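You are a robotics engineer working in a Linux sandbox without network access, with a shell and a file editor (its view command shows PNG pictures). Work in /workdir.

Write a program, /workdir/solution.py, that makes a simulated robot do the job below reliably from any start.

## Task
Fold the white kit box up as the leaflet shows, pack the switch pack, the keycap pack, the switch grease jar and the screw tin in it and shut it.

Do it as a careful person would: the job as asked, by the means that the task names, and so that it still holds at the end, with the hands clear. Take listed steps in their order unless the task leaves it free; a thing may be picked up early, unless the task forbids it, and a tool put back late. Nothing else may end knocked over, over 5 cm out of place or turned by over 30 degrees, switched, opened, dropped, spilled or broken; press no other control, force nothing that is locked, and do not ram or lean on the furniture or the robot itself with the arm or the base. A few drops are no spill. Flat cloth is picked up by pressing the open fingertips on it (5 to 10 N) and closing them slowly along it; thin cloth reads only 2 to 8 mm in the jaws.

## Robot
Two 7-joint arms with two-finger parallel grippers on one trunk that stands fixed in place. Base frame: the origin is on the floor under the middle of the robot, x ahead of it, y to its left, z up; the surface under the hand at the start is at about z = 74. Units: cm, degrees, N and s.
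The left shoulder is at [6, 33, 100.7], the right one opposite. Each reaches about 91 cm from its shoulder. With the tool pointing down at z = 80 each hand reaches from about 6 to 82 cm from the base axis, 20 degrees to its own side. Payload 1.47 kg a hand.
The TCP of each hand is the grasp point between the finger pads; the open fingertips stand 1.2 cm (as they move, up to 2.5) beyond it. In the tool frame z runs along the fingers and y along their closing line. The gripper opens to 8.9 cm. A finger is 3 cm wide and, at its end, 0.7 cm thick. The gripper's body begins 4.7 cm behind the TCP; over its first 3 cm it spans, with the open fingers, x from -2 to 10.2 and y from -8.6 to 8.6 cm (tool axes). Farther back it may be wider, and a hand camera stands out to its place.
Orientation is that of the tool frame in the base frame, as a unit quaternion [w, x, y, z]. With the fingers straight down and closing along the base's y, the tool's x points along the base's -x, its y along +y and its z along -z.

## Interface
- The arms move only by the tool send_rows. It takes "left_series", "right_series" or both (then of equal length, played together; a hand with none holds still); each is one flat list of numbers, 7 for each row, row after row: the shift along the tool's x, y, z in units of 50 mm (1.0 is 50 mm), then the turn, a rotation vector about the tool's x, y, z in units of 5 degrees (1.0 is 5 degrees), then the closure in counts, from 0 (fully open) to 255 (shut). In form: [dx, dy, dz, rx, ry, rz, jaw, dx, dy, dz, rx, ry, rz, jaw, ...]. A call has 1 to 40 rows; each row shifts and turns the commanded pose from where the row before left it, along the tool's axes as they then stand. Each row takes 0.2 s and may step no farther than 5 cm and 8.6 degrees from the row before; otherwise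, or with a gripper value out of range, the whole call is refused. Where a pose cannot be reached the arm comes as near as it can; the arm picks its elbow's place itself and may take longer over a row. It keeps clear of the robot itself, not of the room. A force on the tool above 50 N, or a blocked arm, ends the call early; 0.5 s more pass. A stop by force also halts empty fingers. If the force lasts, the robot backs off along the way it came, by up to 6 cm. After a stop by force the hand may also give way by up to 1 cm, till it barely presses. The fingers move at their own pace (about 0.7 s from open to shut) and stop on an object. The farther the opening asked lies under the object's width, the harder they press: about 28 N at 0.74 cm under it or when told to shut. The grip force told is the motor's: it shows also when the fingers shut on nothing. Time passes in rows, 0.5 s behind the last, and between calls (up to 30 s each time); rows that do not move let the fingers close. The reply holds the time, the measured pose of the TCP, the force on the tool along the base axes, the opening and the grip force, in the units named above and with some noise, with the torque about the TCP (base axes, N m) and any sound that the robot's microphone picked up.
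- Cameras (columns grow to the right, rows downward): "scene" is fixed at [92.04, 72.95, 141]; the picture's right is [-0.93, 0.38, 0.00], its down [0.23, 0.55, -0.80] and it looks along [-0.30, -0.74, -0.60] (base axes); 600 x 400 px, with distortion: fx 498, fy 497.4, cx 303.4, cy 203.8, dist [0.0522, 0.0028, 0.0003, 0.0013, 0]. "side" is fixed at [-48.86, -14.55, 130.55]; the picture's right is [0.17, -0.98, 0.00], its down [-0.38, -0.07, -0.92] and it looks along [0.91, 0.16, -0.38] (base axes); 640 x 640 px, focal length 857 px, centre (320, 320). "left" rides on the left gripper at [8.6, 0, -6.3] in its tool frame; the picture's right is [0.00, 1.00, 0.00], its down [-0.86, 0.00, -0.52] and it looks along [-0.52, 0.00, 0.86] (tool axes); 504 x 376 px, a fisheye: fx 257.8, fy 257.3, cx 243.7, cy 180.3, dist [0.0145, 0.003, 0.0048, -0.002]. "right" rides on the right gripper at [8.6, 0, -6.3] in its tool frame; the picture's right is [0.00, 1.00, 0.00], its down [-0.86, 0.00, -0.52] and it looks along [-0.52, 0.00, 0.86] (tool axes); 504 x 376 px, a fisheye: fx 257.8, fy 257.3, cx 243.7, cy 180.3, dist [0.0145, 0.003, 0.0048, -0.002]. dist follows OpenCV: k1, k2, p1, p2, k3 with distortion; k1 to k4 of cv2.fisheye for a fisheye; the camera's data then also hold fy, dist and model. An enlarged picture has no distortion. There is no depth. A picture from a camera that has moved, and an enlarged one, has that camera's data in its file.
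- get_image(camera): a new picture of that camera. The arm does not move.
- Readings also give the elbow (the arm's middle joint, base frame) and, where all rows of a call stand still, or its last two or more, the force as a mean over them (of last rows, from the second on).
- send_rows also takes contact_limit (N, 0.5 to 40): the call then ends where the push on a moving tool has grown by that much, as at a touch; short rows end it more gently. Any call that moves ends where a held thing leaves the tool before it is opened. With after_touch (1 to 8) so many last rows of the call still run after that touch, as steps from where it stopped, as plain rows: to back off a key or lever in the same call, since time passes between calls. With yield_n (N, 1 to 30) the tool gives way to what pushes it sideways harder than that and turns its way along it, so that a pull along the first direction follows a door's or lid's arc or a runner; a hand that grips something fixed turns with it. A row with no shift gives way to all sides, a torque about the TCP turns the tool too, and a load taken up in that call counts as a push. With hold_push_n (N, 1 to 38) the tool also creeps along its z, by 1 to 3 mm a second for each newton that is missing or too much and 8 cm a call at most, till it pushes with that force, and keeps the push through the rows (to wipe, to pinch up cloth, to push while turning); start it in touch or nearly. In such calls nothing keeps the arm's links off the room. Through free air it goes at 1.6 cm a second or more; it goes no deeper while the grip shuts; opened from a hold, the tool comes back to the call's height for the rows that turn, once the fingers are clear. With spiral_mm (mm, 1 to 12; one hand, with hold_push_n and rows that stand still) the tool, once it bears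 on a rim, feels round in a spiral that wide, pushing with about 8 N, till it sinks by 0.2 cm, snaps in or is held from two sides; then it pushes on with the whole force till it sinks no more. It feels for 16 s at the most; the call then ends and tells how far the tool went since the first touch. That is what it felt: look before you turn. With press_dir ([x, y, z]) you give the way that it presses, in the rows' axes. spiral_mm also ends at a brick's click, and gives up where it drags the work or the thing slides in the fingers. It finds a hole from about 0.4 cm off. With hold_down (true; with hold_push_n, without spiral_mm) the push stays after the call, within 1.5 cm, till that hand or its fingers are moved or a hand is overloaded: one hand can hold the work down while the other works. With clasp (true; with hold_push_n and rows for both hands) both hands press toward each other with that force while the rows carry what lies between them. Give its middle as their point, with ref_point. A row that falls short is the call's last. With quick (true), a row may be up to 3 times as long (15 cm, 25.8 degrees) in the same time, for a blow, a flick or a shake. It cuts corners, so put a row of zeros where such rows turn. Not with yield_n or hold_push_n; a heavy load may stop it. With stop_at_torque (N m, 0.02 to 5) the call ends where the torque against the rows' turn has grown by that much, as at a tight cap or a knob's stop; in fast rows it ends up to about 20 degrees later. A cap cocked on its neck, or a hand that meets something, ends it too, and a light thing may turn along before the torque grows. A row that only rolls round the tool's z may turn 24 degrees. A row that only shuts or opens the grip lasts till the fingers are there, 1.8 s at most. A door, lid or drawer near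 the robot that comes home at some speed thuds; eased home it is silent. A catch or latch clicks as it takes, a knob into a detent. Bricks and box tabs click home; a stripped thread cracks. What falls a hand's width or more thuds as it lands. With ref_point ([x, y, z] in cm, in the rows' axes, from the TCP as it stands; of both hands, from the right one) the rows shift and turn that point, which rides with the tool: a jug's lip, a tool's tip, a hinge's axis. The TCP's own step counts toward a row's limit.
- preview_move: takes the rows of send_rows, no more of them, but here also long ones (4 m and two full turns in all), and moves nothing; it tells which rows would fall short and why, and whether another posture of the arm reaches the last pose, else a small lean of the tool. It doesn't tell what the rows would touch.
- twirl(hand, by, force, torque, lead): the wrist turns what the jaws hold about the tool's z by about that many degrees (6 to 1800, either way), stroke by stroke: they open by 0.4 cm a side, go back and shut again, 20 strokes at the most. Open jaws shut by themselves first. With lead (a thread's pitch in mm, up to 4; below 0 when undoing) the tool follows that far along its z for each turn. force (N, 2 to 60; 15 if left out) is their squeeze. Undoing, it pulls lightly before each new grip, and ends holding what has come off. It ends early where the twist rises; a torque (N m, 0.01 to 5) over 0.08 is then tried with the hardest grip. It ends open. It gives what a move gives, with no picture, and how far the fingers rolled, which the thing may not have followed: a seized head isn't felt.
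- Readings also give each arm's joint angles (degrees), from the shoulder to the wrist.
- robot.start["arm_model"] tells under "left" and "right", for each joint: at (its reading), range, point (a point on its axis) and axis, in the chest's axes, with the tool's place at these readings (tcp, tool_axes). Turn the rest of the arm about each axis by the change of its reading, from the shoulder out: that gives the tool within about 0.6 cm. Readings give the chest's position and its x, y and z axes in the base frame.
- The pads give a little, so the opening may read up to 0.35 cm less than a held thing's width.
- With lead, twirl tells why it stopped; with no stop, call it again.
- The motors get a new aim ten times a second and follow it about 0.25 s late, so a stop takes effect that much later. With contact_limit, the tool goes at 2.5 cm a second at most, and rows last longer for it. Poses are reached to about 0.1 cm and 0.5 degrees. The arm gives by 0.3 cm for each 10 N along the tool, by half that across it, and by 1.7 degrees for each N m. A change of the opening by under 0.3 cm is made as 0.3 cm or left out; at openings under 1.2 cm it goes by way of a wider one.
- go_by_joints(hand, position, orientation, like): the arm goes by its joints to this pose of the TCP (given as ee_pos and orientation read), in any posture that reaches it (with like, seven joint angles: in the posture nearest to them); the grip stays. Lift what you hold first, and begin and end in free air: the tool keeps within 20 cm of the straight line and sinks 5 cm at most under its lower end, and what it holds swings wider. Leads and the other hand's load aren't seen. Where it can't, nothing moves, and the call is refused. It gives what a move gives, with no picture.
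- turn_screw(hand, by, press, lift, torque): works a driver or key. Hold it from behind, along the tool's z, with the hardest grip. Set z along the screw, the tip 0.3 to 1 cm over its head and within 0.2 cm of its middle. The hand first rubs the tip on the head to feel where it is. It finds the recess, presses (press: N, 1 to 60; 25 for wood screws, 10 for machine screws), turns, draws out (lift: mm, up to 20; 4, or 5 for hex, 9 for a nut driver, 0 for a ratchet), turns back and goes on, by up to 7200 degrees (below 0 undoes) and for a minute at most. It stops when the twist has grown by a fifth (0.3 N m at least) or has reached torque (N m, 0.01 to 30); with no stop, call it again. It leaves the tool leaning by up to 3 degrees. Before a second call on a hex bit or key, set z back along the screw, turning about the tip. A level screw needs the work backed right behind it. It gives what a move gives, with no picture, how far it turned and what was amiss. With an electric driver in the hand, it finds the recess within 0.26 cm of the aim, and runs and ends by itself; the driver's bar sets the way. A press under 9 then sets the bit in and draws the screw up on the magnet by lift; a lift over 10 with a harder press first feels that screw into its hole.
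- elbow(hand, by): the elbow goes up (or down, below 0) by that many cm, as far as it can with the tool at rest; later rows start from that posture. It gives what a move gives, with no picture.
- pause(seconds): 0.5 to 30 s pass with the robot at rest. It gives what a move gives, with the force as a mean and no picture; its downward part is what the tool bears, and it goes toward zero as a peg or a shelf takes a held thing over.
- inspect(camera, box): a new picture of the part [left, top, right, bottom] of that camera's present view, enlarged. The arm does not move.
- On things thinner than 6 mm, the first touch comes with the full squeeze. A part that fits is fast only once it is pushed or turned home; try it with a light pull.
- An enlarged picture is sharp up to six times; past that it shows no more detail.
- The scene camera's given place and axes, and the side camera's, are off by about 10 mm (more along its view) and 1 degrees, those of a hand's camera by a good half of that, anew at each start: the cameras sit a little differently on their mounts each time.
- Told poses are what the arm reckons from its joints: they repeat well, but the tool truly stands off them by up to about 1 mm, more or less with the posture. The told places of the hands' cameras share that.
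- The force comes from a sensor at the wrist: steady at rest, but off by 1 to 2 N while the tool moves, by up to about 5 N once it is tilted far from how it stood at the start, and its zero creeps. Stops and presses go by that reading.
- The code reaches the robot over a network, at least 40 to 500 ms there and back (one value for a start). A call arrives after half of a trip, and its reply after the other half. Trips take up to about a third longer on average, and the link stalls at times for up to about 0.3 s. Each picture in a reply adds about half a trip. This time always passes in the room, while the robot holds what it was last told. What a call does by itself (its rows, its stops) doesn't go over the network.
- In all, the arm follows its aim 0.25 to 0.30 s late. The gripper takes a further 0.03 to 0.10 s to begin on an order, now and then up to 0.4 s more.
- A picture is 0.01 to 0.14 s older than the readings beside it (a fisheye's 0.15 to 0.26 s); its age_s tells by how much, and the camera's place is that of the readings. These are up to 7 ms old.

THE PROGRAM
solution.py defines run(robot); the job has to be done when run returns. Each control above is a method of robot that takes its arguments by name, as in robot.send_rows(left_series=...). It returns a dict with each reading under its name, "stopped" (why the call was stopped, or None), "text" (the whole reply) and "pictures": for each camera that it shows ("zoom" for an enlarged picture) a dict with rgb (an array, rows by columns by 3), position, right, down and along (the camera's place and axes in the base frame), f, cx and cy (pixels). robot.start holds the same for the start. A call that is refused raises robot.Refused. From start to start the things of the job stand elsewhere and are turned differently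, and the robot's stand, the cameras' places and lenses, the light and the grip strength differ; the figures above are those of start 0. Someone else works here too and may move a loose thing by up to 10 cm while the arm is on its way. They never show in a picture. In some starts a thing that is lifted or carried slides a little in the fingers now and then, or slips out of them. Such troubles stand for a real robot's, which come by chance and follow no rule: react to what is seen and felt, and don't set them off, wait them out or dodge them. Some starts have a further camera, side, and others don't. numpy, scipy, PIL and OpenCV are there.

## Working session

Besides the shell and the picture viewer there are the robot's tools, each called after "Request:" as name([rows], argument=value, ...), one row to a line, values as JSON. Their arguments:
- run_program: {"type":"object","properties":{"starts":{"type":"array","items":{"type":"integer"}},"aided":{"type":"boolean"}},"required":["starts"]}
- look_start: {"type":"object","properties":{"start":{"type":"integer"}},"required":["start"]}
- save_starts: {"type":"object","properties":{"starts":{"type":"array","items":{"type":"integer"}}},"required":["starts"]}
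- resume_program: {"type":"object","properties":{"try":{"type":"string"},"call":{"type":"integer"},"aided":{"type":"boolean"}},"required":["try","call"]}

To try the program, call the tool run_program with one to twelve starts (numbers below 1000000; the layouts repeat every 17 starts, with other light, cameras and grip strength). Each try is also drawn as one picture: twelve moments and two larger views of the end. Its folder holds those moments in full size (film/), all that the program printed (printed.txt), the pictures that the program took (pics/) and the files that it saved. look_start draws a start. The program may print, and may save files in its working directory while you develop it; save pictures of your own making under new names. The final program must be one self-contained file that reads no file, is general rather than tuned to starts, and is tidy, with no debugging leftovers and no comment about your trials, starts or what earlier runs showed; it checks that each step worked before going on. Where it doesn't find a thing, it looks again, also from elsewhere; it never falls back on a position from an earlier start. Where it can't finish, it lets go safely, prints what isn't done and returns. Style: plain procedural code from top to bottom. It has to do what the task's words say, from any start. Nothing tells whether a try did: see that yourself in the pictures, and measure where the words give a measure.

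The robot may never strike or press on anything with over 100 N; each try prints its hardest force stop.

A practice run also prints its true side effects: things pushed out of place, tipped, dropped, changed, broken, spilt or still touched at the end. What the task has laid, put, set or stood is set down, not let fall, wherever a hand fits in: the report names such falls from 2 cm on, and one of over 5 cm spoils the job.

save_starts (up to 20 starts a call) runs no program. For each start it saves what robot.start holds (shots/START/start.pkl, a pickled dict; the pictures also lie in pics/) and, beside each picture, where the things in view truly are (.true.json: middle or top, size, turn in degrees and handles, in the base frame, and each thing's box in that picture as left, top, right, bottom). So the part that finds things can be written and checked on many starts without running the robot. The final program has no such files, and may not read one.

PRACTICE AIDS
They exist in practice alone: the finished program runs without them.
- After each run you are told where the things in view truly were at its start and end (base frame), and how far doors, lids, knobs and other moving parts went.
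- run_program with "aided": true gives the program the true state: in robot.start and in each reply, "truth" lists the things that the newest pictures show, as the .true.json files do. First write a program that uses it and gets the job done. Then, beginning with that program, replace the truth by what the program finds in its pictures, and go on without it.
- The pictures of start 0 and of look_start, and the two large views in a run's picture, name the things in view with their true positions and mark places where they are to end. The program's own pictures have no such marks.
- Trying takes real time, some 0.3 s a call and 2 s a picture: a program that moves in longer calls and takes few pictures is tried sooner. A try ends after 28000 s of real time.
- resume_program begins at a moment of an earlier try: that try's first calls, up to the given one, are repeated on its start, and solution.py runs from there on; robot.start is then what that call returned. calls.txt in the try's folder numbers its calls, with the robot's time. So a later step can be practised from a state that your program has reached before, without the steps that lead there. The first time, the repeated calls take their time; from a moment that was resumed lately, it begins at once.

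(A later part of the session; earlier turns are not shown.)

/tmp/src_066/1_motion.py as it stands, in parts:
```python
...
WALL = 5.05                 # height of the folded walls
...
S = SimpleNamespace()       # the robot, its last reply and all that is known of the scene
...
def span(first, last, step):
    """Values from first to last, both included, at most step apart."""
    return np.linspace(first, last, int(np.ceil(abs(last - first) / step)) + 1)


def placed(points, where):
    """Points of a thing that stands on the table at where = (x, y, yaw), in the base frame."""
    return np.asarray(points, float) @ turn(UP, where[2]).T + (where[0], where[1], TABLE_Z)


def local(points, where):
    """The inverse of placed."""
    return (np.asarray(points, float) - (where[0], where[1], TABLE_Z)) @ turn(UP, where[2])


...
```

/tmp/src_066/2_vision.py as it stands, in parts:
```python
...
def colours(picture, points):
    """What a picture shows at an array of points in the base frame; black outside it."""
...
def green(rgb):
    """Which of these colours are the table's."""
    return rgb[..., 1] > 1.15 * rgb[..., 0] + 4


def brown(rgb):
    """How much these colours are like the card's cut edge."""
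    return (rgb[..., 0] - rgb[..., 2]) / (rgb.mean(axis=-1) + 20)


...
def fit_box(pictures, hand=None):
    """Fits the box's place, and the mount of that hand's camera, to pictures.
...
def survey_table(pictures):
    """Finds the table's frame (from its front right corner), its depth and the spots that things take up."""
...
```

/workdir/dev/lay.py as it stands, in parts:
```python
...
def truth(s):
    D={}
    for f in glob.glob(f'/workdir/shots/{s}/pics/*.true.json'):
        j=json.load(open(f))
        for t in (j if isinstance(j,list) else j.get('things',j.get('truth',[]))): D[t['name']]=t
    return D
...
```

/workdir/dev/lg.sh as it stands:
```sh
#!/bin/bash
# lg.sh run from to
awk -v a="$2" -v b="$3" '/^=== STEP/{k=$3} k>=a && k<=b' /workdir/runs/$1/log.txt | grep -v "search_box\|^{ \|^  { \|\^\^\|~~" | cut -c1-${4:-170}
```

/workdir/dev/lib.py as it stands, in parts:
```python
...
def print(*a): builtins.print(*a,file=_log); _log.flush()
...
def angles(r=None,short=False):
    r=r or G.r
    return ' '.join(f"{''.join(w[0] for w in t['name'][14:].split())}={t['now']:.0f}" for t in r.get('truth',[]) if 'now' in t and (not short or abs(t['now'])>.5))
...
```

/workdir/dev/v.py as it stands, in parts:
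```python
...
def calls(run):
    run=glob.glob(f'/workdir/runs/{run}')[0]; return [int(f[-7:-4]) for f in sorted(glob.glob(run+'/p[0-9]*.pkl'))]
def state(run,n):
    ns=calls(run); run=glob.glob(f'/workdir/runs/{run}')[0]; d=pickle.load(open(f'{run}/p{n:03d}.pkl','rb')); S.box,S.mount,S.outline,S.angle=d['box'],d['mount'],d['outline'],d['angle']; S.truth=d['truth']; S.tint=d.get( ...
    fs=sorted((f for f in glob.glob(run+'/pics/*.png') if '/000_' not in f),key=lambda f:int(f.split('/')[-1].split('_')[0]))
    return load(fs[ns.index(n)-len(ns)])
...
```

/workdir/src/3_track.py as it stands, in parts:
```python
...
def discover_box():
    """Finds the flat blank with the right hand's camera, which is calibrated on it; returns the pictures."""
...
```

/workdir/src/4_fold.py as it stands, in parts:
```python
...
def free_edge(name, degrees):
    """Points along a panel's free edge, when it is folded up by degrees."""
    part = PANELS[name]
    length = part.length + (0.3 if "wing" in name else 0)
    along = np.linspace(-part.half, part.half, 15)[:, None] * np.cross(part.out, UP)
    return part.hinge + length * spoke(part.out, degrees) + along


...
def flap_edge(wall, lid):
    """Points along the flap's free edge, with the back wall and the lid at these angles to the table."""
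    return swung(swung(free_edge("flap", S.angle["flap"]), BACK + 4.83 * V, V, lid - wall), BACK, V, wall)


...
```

View /workdir/dev/m.png

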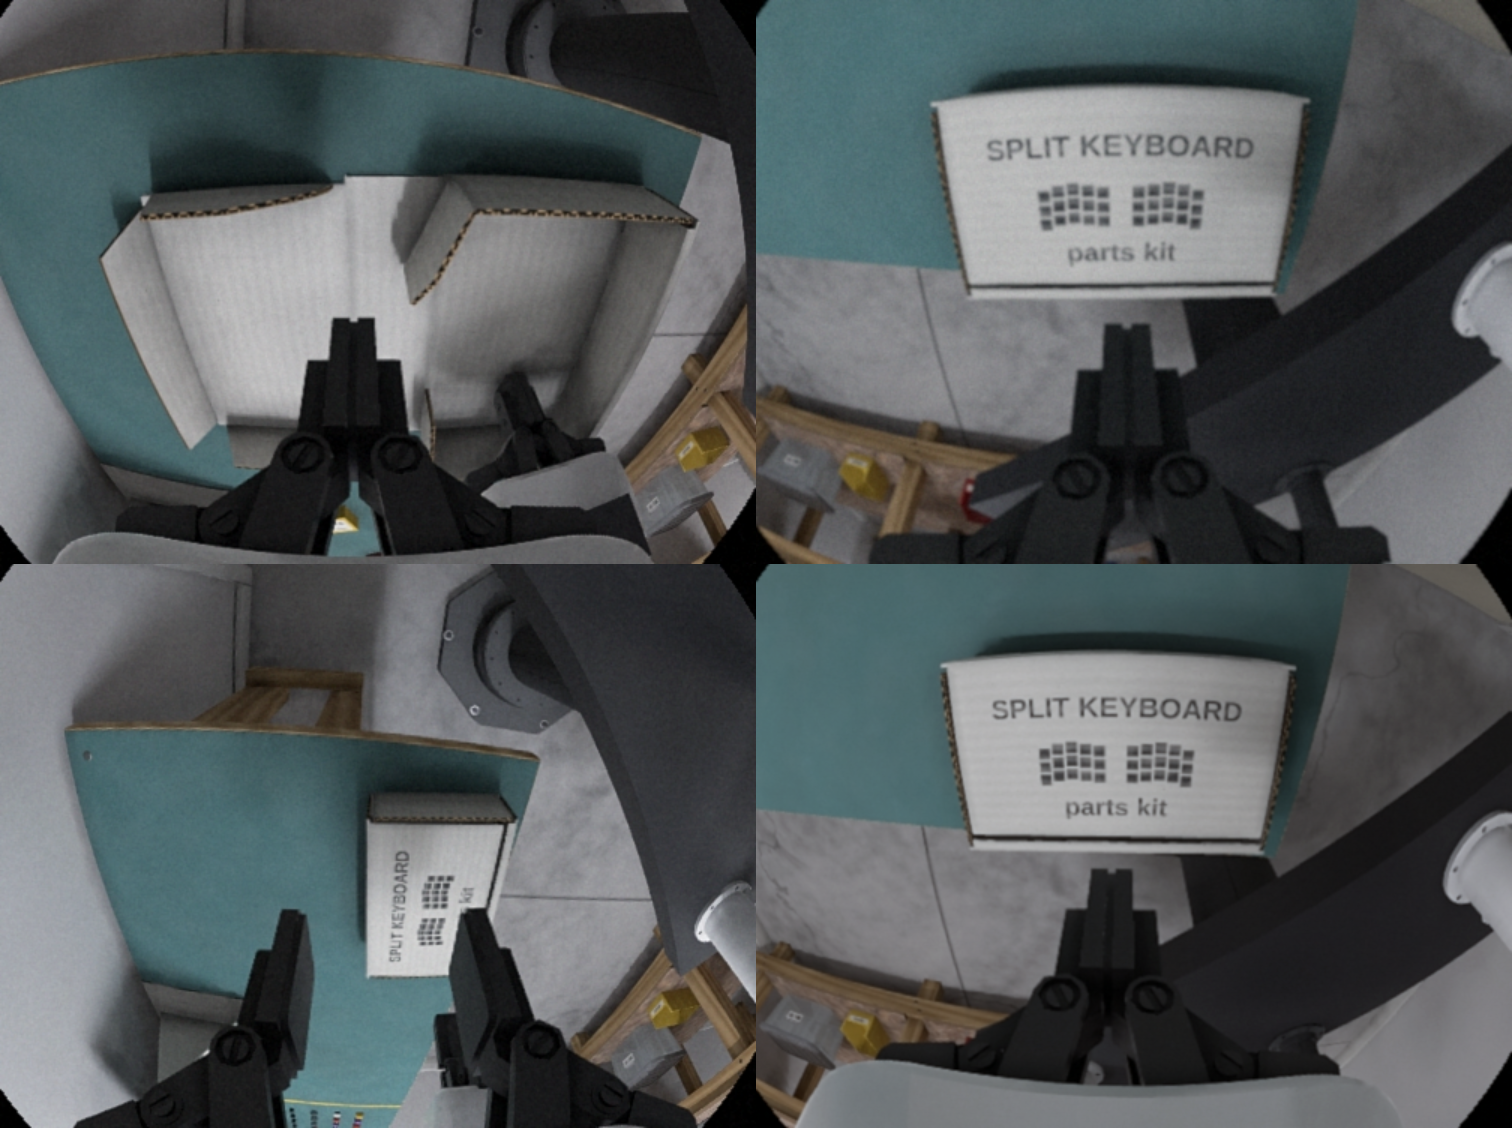

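```bash
cd /workdir; cat > /tmp/t.py <<'E'
exec(open('dev/v.py').read())
import re,os
def sig(picture, edge_at, angles):
    rgb = colours(picture, placed([edge_at(angle) for angle in angles], S.box))
    shown = gaussian_filter1d(np.median(cv2.dilate(brown(rgb), np.ones((3, 1))), axis=1), 1.5)
    dark=np.median(rgb.mean(axis=-1),axis=1)
    return round(angles[shown.argmax()],2), round(shown.max(),3), round(np.median(shown),3)
along = np.linspace(-1, 1, 15)[:, None]
for r in sorted(glob.glob('runs/06[5-9]*')):
    L=open(r+'/log.txt').read()
    for m in re.finditer(r'is_shut  -> (\w+) call (\d+)',L):
        p=state(r[5:],int(m[2]))
        print(r,m[1],[sig(p,lambda u:(side*u,-2.7,WALL)+2.7*along*V,span(9.4,11.2,.05)) for side in (1,-1)])
E
python3 /tmp/t.py; dev/lg.sh 069_start34 5 5 170 | grep -v "^ *fit\|^ *bear" | sed -n 14,75p
```

```text
runs/066_start1 True [(np.float64(10.05), np.float32(0.234), np.float32(-0.027)), (np.float64(10.15), np.float32(0.243), np.float32(0.002))]
runs/066_start4 True [(np.float64(9.95), np.float32(0.16), np.float32(-0.116)), (np.float64(10.1), np.float32(0.162), np.float32(-0.008))]
runs/066_start8 True [(np.float64(10.1), np.float32(0.182), np.float32(0.007)), (np.float64(10.0), np.float32(0.181), np.float32(-0.062))]
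runs/069_start19 True [(np.float64(10.0), np.float32(0.212), np.float32(-0.03)), (np.float64(10.05), np.float32(0.219), np.float32(-0.012))]
runs/069_start34 False [(np.float64(10.0), np.float32(0.1), np.float32(-0.077)), (np.float64(10.0), np.float32(0.094), np.float32(-0.072))]
runs/069_start41 True [(np.float64(9.95), np.float32(0.217), np.float32(-0.075)), (np.float64(10.1), np.float32(0.215), np.float32(0.009))]
runs/069_start46 True [(np.float64(10.0), np.float32(0.163), np.float32(-0.047)), (np.float64(9.95), np.float32(0.198), np.float32(-0.067))]
runs/069_start50 True [(np.float64(10.0), np.float32(0.2), np.float32(-0.039)), (np.float64(10.1), np.float32(0.187), np.float32(-0.005))]
runs/069_start66 True [(np.float64(10.1), np.float32(0.221), np.float32(0.025)), (np.float64(10.1), np.float32(0.256), np.float32(0.004))]
    . 255 r 26 tip [ 8.98 17.63  1.95] F [2.81 0.31 1.6 ] w 0.0 fw~90 iw=97 lbe=91 lfe~90 ls=89 rbe=67 rfe~90 rlw=144 rs=89 wt~82
    . 257 r 8 tip [13.05 17.69  2.36] F [ 0.14 -0.66  0.5 ] w 0.0 fw~90 iw=97 lbe=91 lfe~90 ls=89 rbe=67 rfe~90 rlw=85 rs=89 wt~82
  } overbend right ->  call 257 t 479.1 fw~90 iw=97 lbe=91 lfe~90 ls=89 rbe=67 rfe~90 rlw=85 rs=89 wt~82
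  angle 260 86 | fw~90 iw=97 lbe=91 lfe~90 ls=89 rbe=67 rfe~90 rlw=85 rs=89 wt~82
} crease right right wing 0 -> True call 260 t 481.3 fw~90 iw=97 lbe=91 lfe~90 ls=89 rbe=67 rfe~90 rlw=85 rs=89 wt~82
} hold left 30 ->  call 275 t 504.4 fw~90 iw~97 lbe=91 lfe~90 ls=89 rbe=67 rfe=90 rlw=85 rs=89 wt~82
    . 276 r 32 tip [-15.21  17.43   8.61] F [ 0.03 -0.36 -0.1 ] w 0.0 fw~90 iw~97 lbe=91 lfe~90 ls=89 rbe=67 rfe=90 rlw=85 rs=89 wt~82
    . 277 r 1 tip [-15.35  17.79   8.94] F [ 0.11 -0.3   0.  ] w 0.0 fw~90 iw~97 lbe=91 lfe~90 ls=89 rbe=67 rfe=90 rlw=85 rs=89 wt~82
    . 278 r 1 tip [-15.35  17.77   8.94] F [ 0.03 -0.36  0.1 ] w 0.0 fw~90 iw~97 lbe=91 lfe~90 ls=89 rbe=67 rfe=90 rlw=85 rs=89 wt~82
    spot 279 switch grease jar [58.06 11.61 45.  ] e [-0.24  0.01] yaw -28 [58.3, 11.6, 75.0] 0
    . 280 r 3 tip [-15.39  17.71   3.15] F [-0.34 -0.53  0.1 ] w 0.0 fw~90 iw~97 lbe=91 lfe~90 ls=89 rbe=67 rfe=90 rlw=85 rs=89 wt~82
    . 281 r 5 tip [-15.39  17.77   0.8 ] F [-0.3  -0.11  0.  ] w 0.0 fw~90 iw~97 lbe=91 lfe~90 ls=89 rbe=67 rfe=90 rlw=85 rs=89 wt~82
    . 282 r 11 tip [-15.37  17.71   0.42] F [-0.09 -0.2   0.4 ] w 0.0 fw~90 iw~97 lbe=91 lfe~90 ls=89 rbe=67 rfe=90 rlw=85 rs=89 wt~82
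    . 283 r 2 tip [-15.39  17.71   0.41] F [ 0.09 -1.08  3.4 ] w 0.0 fw~90 iw~97 lbe=91 lfe~90 ls=89 rbe=67 rfe=90 rlw=85 rs=89 wt~82
    . 284 r 17 tip [-14.44  17.91   0.41] F [-3.84 -1.92  7.2 ] w 0.0 fw~90 iw~97 lbe=91 lfe~90 ls=89 rbe=67 rfe=90 rlw=85 rs=89 wt~82
    . 285 r 17 tip [-12.22  17.94   2.35] F [-0.11 -0.34  0.3 ] w 0.0 fw~90 iw~97 lbe=91 lfe~90 ls=89 rbe=67 rfe=90 rlw=85 rs=89 wt~82
    . 286 r 4 tip [-15.12  17.69   1.38] F [-0.27 -0.47 -0.1 ] w 0.0 fw~90 iw~97 lbe=91 lfe~90 ls=89 rbe=67 rfe=90 rlw=85 rs=89 wt~82
  } prise right 0 -> False call 286 t 528.6 fw~90 iw~97 lbe=91 lfe~90 ls=89 rbe=67 rfe=90 rlw=85 rs=89 wt~82
  angle 289 0 | fw~90 iw~97 lbe=91 lfe~90 ls=89 rbe=67 rfe=90 rlw=85 rs=89 wt~82
} crease right left wing 0 -> False call 289 t 530.8 fw~90 iw~97 lbe=91 lfe~90 ls=89 rbe=67 rfe=90 rlw=85 rs=89 wt~82
} hold left 30 ->  call 306 t 560.8 fw~90 iw~97 lbe=91 lfe~90 ls=89 rbe=67 rfe=90 rlw=85 rs=89 wt~82
    . 307 r 32 tip [-15.38  17.6    8.88] F [ 0.11 -0.3   0.3 ] w 0.0 fw~90 iw~97 lbe=91 lfe~90 ls=89 rbe=67 rfe=90 rlw=85 rs=89 wt~82
    . 308 r 1 tip [-15.38  17.59   8.9 ] F [ 0.25 -0.31  0.3 ] w 0.0 fw~90 iw~97 lbe=91 lfe~90 ls=89 rbe=67 rfe=90 rlw=85 rs=89 wt~82
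    spot 309 switch grease jar [58.09 11.6  90.  ] e [-0.21  0.  ] yaw 17 [58.3, 11.6, 75.0] 0
    . 310 r 3 tip [-15.34  17.63   3.04] F [-0.16 -0.76  0.  ] w 0.0 fw~90 iw~97 lbe=91 lfe~90 ls=89 rbe=67 rfe=90 rlw=85 rs=89 wt~82
    . 311 r 5 tip [-15.34  17.69   0.85] F [-0.13 -0.48  0.2 ] w 0.0 fw~90 iw~97 lbe=91 lfe~90 ls=89 rbe=67 rfe=90 rlw=85 rs=89 wt~82
    . 312 r 11 tip [-15.38  17.65   0.13] F [-0.06 -0.56  0.2 ] w 0.0 fw~90 iw~97 lbe=91 lfe~90 ls=89 rbe=67 rfe=90 rlw=85 rs=89 wt~82
    . 313 r 2 tip [-15.4   17.69   0.12] F [-0.25 -0.97  3.9 ] w 0.0 fw~90 iw~97 lbe=91 lfe~90 ls=89 rbe=67 rfe=90 rlw=85 rs=89 wt~82
    . 314 r 18 tip [-15.26  17.64   0.17] F [-19.75  -1.51   1.8 ] w 0.0 fw~90 iw~97 lbe=91 lfe~90 ls=89 rbe=67 rfe=90 rlw=85 rs=89 wt~82
    . 315 r 18 tip [-14.13  17.65   3.  ] F [-13.42  -1.6    8.4 ] w 0.0 fw~90 iw~97 lbe=91 lfe~90 llw=45 ls=89 rbe=67 rfe=90 rlw=85 rs=89 wt~82
    . 316 r 4 tip [-15.95  17.78   1.31] F [-0.41 -0.45  0.4 ] w 0.0 fw~90 iw~97 lbe=91 lfe~90 llw=18 ls=89 rbe=67 rfe=90 rlw=85 rs=89 wt~82
  } prise right 1 -> True call 316 t 584.5 fw~90 iw~97 lbe=91 lfe~90 llw=18 ls=89 rbe=67 rfe=90 rlw=85 rs=89 wt~82
    . 317 r 1 tip [-15.77  17.77   0.36] F [ 0.08 -0.58  0.3 ] w 0.0 fw~90 iw~97 lbe=91 lfe~90 llw=18 ls=89 rbe=67 rfe=90 rlw=85 rs=89 wt~82
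    . 318 r 26 tip [-8.8  17.79  1.54] F [-2.55 -0.49  2.1 ] w 0.0 fw~90 iw~97 lbe=91 lfe~90 llw=155 ls=89 rbe=67 rfe=90 rlw=85 rs=89 wt~82
    . 320 r 8 tip [-13.11  17.79   2.19] F [-0.03 -0.28  0.2 ] w 0.0 fw~90 iw~97 lbe=91 lfe~90 llw=93 ls=89 rbe=67 rfe=90 rlw=85 rs=89 wt~82
  } overbend right ->  call 320 t 600.9 fw~90 iw~97 lbe=91 lfe~90 llw=93 ls=89 rbe=67 rfe=90 rlw=85 rs=89 wt~82
  angle 323 0 | fw~90 iw~97 lbe=91 lfe~90 llw=93 ls=89 rbe=67 rfe=90 rlw=85 rs=89 wt~82
} crease right left wing 1 -> False call 323 t 603.1 fw~90 iw~97 lbe=91 lfe~90 llw=93 ls=89 rbe=67 rfe=90 rlw=85 rs=89 wt~82
} hold left 30 ->  call 341 t 633.8 fw~90 iw~97 lbe=91 lfe~90 llw=93 ls=89 rbe=67 rfe=90 rlw=85 rs=89 wt~82
  spot 345 switch grease jar [ 58.03  11.6  135.  ] e [-0.27  0.  ] yaw 62 [58.3, 11.6, 75.0] 0
    . 348 r 1 tip [-15.78  17.66   0.46] F [ 0.06 -0.72 -0.1 ] w 0.0 fw~90 iw~97 lbe=91 lfe~90 llw=93 ls=89 rbe=67 rfe=90 rlw=85 rs=89 wt~82
    . 349 r 26 tip [-8.78 17.66  1.63] F [-1.84  0.07  1.6 ] w 0.0 fw~90 iw~97 lbe=91 lfe~90 llw=155 ls=89 rbe=67 rfe=90 rlw=85 rs=89 wt~82
    . 351 r 8 tip [-13.16  17.66   2.35] F [-0.19 -0.41  0.2 ] w 0.0 fw~90 iw~97 lbe=91 lfe~90 llw=93 ls=89 rbe=67 rfe=90 rlw=85 rs=89 wt~82
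  } overbend right ->  call 351 t 662.1 fw~90 iw~97 lbe=91 lfe~90 llw=93 ls=89 rbe=67 rfe=90 rlw=85 rs=89 wt~82
  angle 354 94 | fw~90 iw~97 lbe=91 lfe~90 llw=93 ls=89 rbe=67 rfe=90 rlw=85 rs=89 wt~82
} crease right left wing 2 -> True call 354 t 664.4 fw~90 iw~97 lbe=91 lfe~90 llw=93 ls=89 rbe=67 rfe=90 rlw=85 rs=89 wt~82
} hold left 34 ->  call 367 t 689.3 fw~90 iw=97 lbe=91 lfe~90 llw=93 ls=89 rbe=67 rfe~90 rlw=85 rs=89 wt~82
    . 368 r 18 tip [ 0.07 28.25  8.97] F [ 0.09 -0.44  0.3 ] w 0.0 fw~90 iw=97 lbe=91 lfe~90 llw=93 ls=89 rbe=67 rfe~90 rlw=85 rs=89 wt~82
    . 369 r 1 tip [-0.03 28.13  8.9 ] F [ 0.09 -0.44  0.1 ] w 0.0 fw~90 iw=97 lbe=91 lfe~90 llw=93 ls=89 rbe=67 rfe~90 rlw=85 rs=89 wt~82
    . 370 r 1 tip [-0.03 28.13  8.92] F [ 0.25 -0.31  0.1 ] w 0.0 fw~90 iw=97 lbe=91 lfe~90 llw=93 ls=89 rbe=67 rfe~90 rlw=85 rs=89 wt~82
    . 372 r 3 tip [-0.03 28.09  3.12] F [-0.17 -0.27  0.3 ] w 0.0 fw~90 iw=97 lbe=91 lfe~90 llw=93 ls=89 rbe=67 rfe~90 rlw=85 rs=89 wt~82
    . 373 r 5 tip [-0.04 28.11  0.85] F [-0.11 -0.34  0.  ] w 0.0 fw~90 iw=97 lbe=91 lfe~90 llw=93 ls=89 rbe=67 rfe~90 rlw=85 rs=89 wt~82
    . 374 r 11 tip [-0.02 28.04  0.11] F [-0.11 -0.34  0.3 ] w 0.0 fw~90 iw=97 lbe=91 lfe~90 llw=93 ls=89 rbe=67 rfe~90 rlw=85 rs=89 wt~82
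    . 375 r 2 tip [-0.03 28.08  0.1 ] F [ 0.41 -1.47  3.8 ] w 0.0 fw~90 iw=97 lbe=91 lfe~90 llw=93 ls=89 rbe=67 rfe~90 rlw=85 rs=89 wt~82
    . 376 r 22 tip [-0.03 27.69  0.15] F [ 1.9  13.45  4.9 ] w 0.0 fw~90 iw=97 lbe=91 lfe~90 llw=93 ls=89 rbe=67 rfe~90 rlw=85 rs=89 wt~82
    . 377 r 17 tip [-0.1  25.38  2.47] F [-0.71  3.92  1.6 ] w 0.0 fw~90 iw=97 lbe=91 lfe~90 llw=93 ls=89 lf=67 rbe=67 rfe~90 rlw=85 rs=89 wt~82
    . 378 r 5 tip [-0.01 28.53  1.48] F [ 0.23 -0.45 -0.1 ] w 0.0 fw~90 iw=97 lbe=91 lfe~90 llw=93 ls=89 lf=31 rbe=67 rfe~90 rlw=85 rs=89 wt~82
  } prise right 0 -> True call 378 t 711.9 fw~90 iw=97 lbe=91 lfe~90 llw=93 ls=89 lf=31 rbe=67 rfe~90 rlw=85 rs=89 wt~82
    . 379 r 1 tip [ 0.03 28.68  0.42] F [ 0.16 -0.52  0.2 ] w 0.0 fw~90 iw=97 lbe=91 lfe~90 llw=93 ls=89 lf=31 rbe=67 rfe~90 rlw=85 rs=89 wt~82
    . 380 r 23 tip [ 0.   22.07  2.56] F [0.4  3.66 0.8 ] w 0.0 fw~90 iw=97 lbe=91 lfe~90 llw=93 ls=89 lf=128 rbe=67 rfe~90 rlw=85 rs=89 wt~82
    . 382 r 6 tip [ 0.03 25.79  2.31] F [-0.05 -0.42 -0.1 ] w 0.0 fw~90 iw=97 lbe=91 lfe~90 llw=93 ls=89 lf=75 rbe=67 rfe~90 rlw=85 rs=89 wt~82
  } overbend right ->  call 382 t 727.3 fw~90 iw=97 lbe=91 lfe~90 llw=93 ls=89 lf=75 rbe=67 rfe~90 rlw=85 rs=89 wt~82
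```

```bash
cd /workdir; cat > /tmp/t.py <<'E'
exec(open('dev/v.py').read())
import re,os
def sig(picture, edge_at, angles):
    rgb = colours(picture, placed([edge_at(angle) for angle in angles], S.box))
    shown = gaussian_filter1d(np.median(cv2.dilate(brown(rgb), np.ones((3, 1))), axis=1), 1.5)
    k=shown.argmax(); far=abs(np.array(angles)-angles[k])>14
    return f"{angles[k]}:{shown.max():.2f}/{shown[far].max():.2f}"
for r in sorted(glob.glob('runs/06[69]*')):
    L=open(r+'/log.txt').read(); out=[]
    for m in re.finditer(r'\} (crease|raise_lid) \w+ (.*?) \d -> (\w+) call (\d+)',L):
        p=state(r[5:],int(m[4])); name=m[2]
        out.append(name[0]+name.split()[-1][0]+' '+(sig(p,lambda a:free_edge(name,a),range(121)) if m[1]=='crease' else sig(p,lambda a:flap_edge(a,a),span(0,60,.25))))
    rgb=p['rgb'].reshape(-1,3); w=rgb[(rgb.min(1)>110)&~green(rgb)]
    print(r[5:],'  '.join(out),np.median(w,0))
E
python3 /tmp/t.py
```

```text
066_start1 rs 81:0.25/0.03  ls 82:0.29/0.02  rw 85:0.27/0.05  lw 90:0.24/0.02  ff 78:0.29/0.02  bw 31.75:0.19/0.06 [150.57 152.66 154.04]
066_start13 rs 83:0.22/0.02  ls 82:0.19/0.01 [162.62 163.03 163.11]
066_start4 rs 17:0.02/0.02  rs 83:0.21/0.02  ls 83:0.16/0.00  rw 86:0.25/0.01  lw 92:0.20/0.00  ff 76:0.26/0.01  bw 35.25:0.16/0.01 [156.47 156.73 159.3 ]
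066_start8 rs 83:0.21/0.01  ls 82:0.18/0.01  rw 86:0.24/0.01  lw 89:0.17/0.00  ff 77:0.26/0.01  bw 32.0:0.18/0.02 [160.44 161.8  164.16]
069_start19 rs 82:0.21/0.03  ls 84:0.21/0.02  rw 85:0.23/0.01  lw 92:0.15/0.01  ff 35:0.19/0.01  ff 79:0.22/0.01  bw 33.5:0.14/0.02 [149.74 152.33 155.91]
069_start34 rs 83:0.20/-0.00  ls 84:0.14/-0.01  rw 86:0.22/-0.01  lw 24:-0.00/-0.00  lw 95:0.10/-0.01  lw 94:0.15/-0.01  ff 77:0.23/-0.01  bw 31.75:0.15/-0.01 [155.91 160.43 165.08]
069_start39  [155.91 160.43 165.08]
069_start41 rs 81:0.27/0.04  ls 83:0.24/0.03  rw 85:0.27/0.04  lw 91:0.23/0.02  ff 77:0.31/0.02  bw 30.25:0.22/0.06 [150.   150.   152.17]
069_start43 rs 82:0.18/-0.00  ls 82:0.16/-0.00  rw 87:0.20/-0.01  lw 88:0.11/-0.01  ff 75:0.20/-0.01  bw 31.75:0.12/-0.01 [141.54 144.44 149.02]
069_start46 rs 82:0.21/0.02  ls 83:0.20/0.01  rw 85:0.23/0.01  lw 92:0.21/0.00  ff 76:0.25/0.00  bw 34.5:0.16/0.00 [153.7  155.05 159.46]
069_start50 rs 81:0.24/0.03  ls 82:0.20/0.01  rw 86:0.23/0.02  lw 90:0.21/0.01  ff 76:0.27/0.02  bw 32.5:0.18/0.05 [154.87 155.9  157.67]
069_start66 rs 84:0.28/0.03  ls 83:0.28/0.03  rw 89:0.32/0.04  lw 91:0.25/0.03  ff 81:0.31/0.03  bw 33.5:0.21/0.06 [141.9  142.56 144.57]
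```

```bash
cd /workdir; cat > /tmp/t.py <<'E'
exec(open('dev/v.py').read())
import re,os
for r in sorted(glob.glob('runs/06[79]*')):
    run=r[5:]; ns=calls(run)
    L=open(r+'/log.txt').read(); m=re.search(r'\} discover_box.*call (\d+)',L)
    if not m: continue
    k=[n for n in ns if n<=int(m[1])][-5:]
    ps=[state(run,n) for n in k]; b=S.truth['white kit box']; box0,m0=S.box.copy(),S.mount['right'].copy()
    out=[]
    for use in (4,5):
        S.box,S.mount['right']=box0.copy(),m0.copy()
        sup=fit_box(ps[1:use],'right'); survey_table(ps[:use]); 
        d=local([*b['centre'][:2],74],S.box); e=np.r_[d[:2],(b['yaw']-S.box[2]+180)%360-180]
        B=S.box.copy(); fit_box(ps[4:]); 
        out.append(f"{e} look {S.box-B} tab {S.table.round(1)} {S.depth:.1f}")
    print(run,*out,sep=' | ')
E
python3 /tmp/t.py
```

```text
067_start17 | [-0.   -0.13 -0.27] look [ 0.04 -0.05 -0.08] tab [  24.2  -11.2 -135. ] 48.1 | [-0.01 -0.14 -0.28] look [ 0.01 -0.04 -0.04] tab [  24.2  -11.2 -135. ] 48.1
067_start21 | [-0.01 -0.02 -0.48] look [-0.1   0.03 -0.05] tab [  17.2  -11.7 -134.7] 47.9 | [ 0.02 -0.03 -0.09] look [ 0.01  0.01 -0.04] tab [  17.   -11.4 -135. ] 48.1
067_start23 | [ 0.03 -0.08 -0.75] look [-0.13  0.02 -0.09] tab [  17.3  -18.7 -134.6] 48.0 | [ 0.06 -0.11 -0.29] look [ 0.   -0.01 -0.05] tab [  17.2  -18.4 -135. ] 48.1
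067_start24 | [-0.03  0.09 -0.39] look [ 0.1  -0.02 -0.15] tab [  20.4  -14.6 -135. ] 48.1 | [-0.05  0.09 -0.63] look [ 0.01 -0.   -0.11] tab [  20.6  -14.9 -135. ] 47.7
067_start26 | [ 0.16 -0.15  0.27] look [ 0.13 -0.14  0.11] tab [  28.1  -14.7 -135. ] 47.7 | [ 0.11 -0.14 -0.22] look [-0.01 -0.06  0.06] tab [  28.1  -14.7 -135. ] 47.7
067_start27 | [ 0.08 -0.01 -0.92] look [-0.13  0.03 -0.04] tab [  28.   -14.9 -134.5] 47.9 | [ 0.12 -0.02 -0.52] look [-0.01  0.02 -0.01] tab [  28.   -14.4 -135. ] 48.1
067_start28 | [-0.07 -0.1   0.26] look [ 0.03 -0.05  0.04] tab [  20.7   -7.8 -135. ] 47.7 | [-0.08 -0.11  0.2 ] look [ 0.03 -0.04  0.02] tab [  20.7   -7.8 -135. ] 47.7
067_start29 | [-0.12  0.08 -1.5 ] look [-0.42 -0.13  0.04] tab [  24.   -12.2 -133.3] 48.1 | [-0.    0.01 -0.13] look [-0.   -0.    0.02] tab [  24.4  -11.3 -134.7] 48.0
067_start30 | [ 0.11 -0.12  0.13] look [ 0.12  0.14 -0.08] tab [ 30.2 -40.3 -90. ] 48.0 | [ 0.06 -0.1  -0.45] look [ 0.    0.01 -0.06] tab [ 30.2 -40.3 -90. ] 48.0
067_start32 | [-0.15  0.07 -1.3 ] look [-0.23  0.15 -0.06] tab [  27.7  -15.  -134.4] 48.1 | [-0.07  0.03 -0.43] look [ 0.    0.01 -0.04] tab [  27.9  -14.6 -135. ] 47.7
067_start33 | [-0.14 -0.03 -1.33] look [-0.25  0.03 -0.  ] tab [  20.6   -8.4 -134.2] 48.0 | [-0.07 -0.06 -0.54] look [ 0.  0. -0.] tab [  20.6   -7.8 -135. ] 48.1
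067_start49 | [-0.28 -0.01 -0.93] look [-0.11  0.08 -0.1 ] tab [  27.5  -15.  -135. ] 48.1 | [-0.24 -0.03 -0.49] look [ 0.01  0.01 -0.07] tab [  27.5  -15.  -135. ] 48.1
069_start19 | [-0.11 -0.02 -0.63] look [-0.16 -0.03 -0.03] tab [  27.7  -14.9 -134.7] 47.9 | [-0.08 -0.06 -0.1 ] look [ 0.01 -0.04 -0.01] tab [  28.   -14.6 -135. ] 47.7
069_start34 | [ 0.01 -0.03 -0.73] look [-0.01 -0.03 -0.03] tab [  24.1  -11.2 -135. ] 48.1 | [ 0.02 -0.04 -0.66] look [-0.   -0.02  0.  ] tab [  24.1  -11.2 -135. ] 48.1
069_start41 | [-0.21  0.02 -1.64] look [-0.37 -0.02 -0.02] tab [  20.8  -15.3 -134. ] 47.8 | [-0.11 -0.06 -0.4 ] look [ 0.   -0.04 -0.01] tab [  20.7  -15.  -135. ] 47.7
069_start43 | [ 0.02 -0.09 -0.78] look [-0.17 -0.01 -0.01] tab [  27.7  -15.  -134.7] 47.9 | [ 0.07 -0.12 -0.21] look [-0.   -0.03  0.02] tab [  27.5  -14.8 -135. ] 48.1
069_start46 | [-0.24  0.11 -1.2 ] look [-0.31 -0.08 -0.12] tab [  24.1  -11.6 -134.1] 48.2 | [-0.15  0.06 -0.15] look [-0.    0.01 -0.1 ] tab [  24.3  -11.4 -135. ] 47.7
069_start50 | [-0.08  0.08 -0.11] look [-0.16 -0.02 -0.02] tab [  20.8   -8.  -134.6] 47.9 | [-0.04  0.05  0.4 ] look [ 0.   -0.01 -0.01] tab [  20.6   -7.8 -135. ] 47.7
069_start66 | [-0.02  0.07 -0.84] look [-0.17  0.    0.01] tab [  28.   -14.9 -134.5] 47.7 | [ 0.02  0.03 -0.29] look [-0.02 -0.05  0.04] tab [  28.   -14.6 -135. ] 47.7
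```

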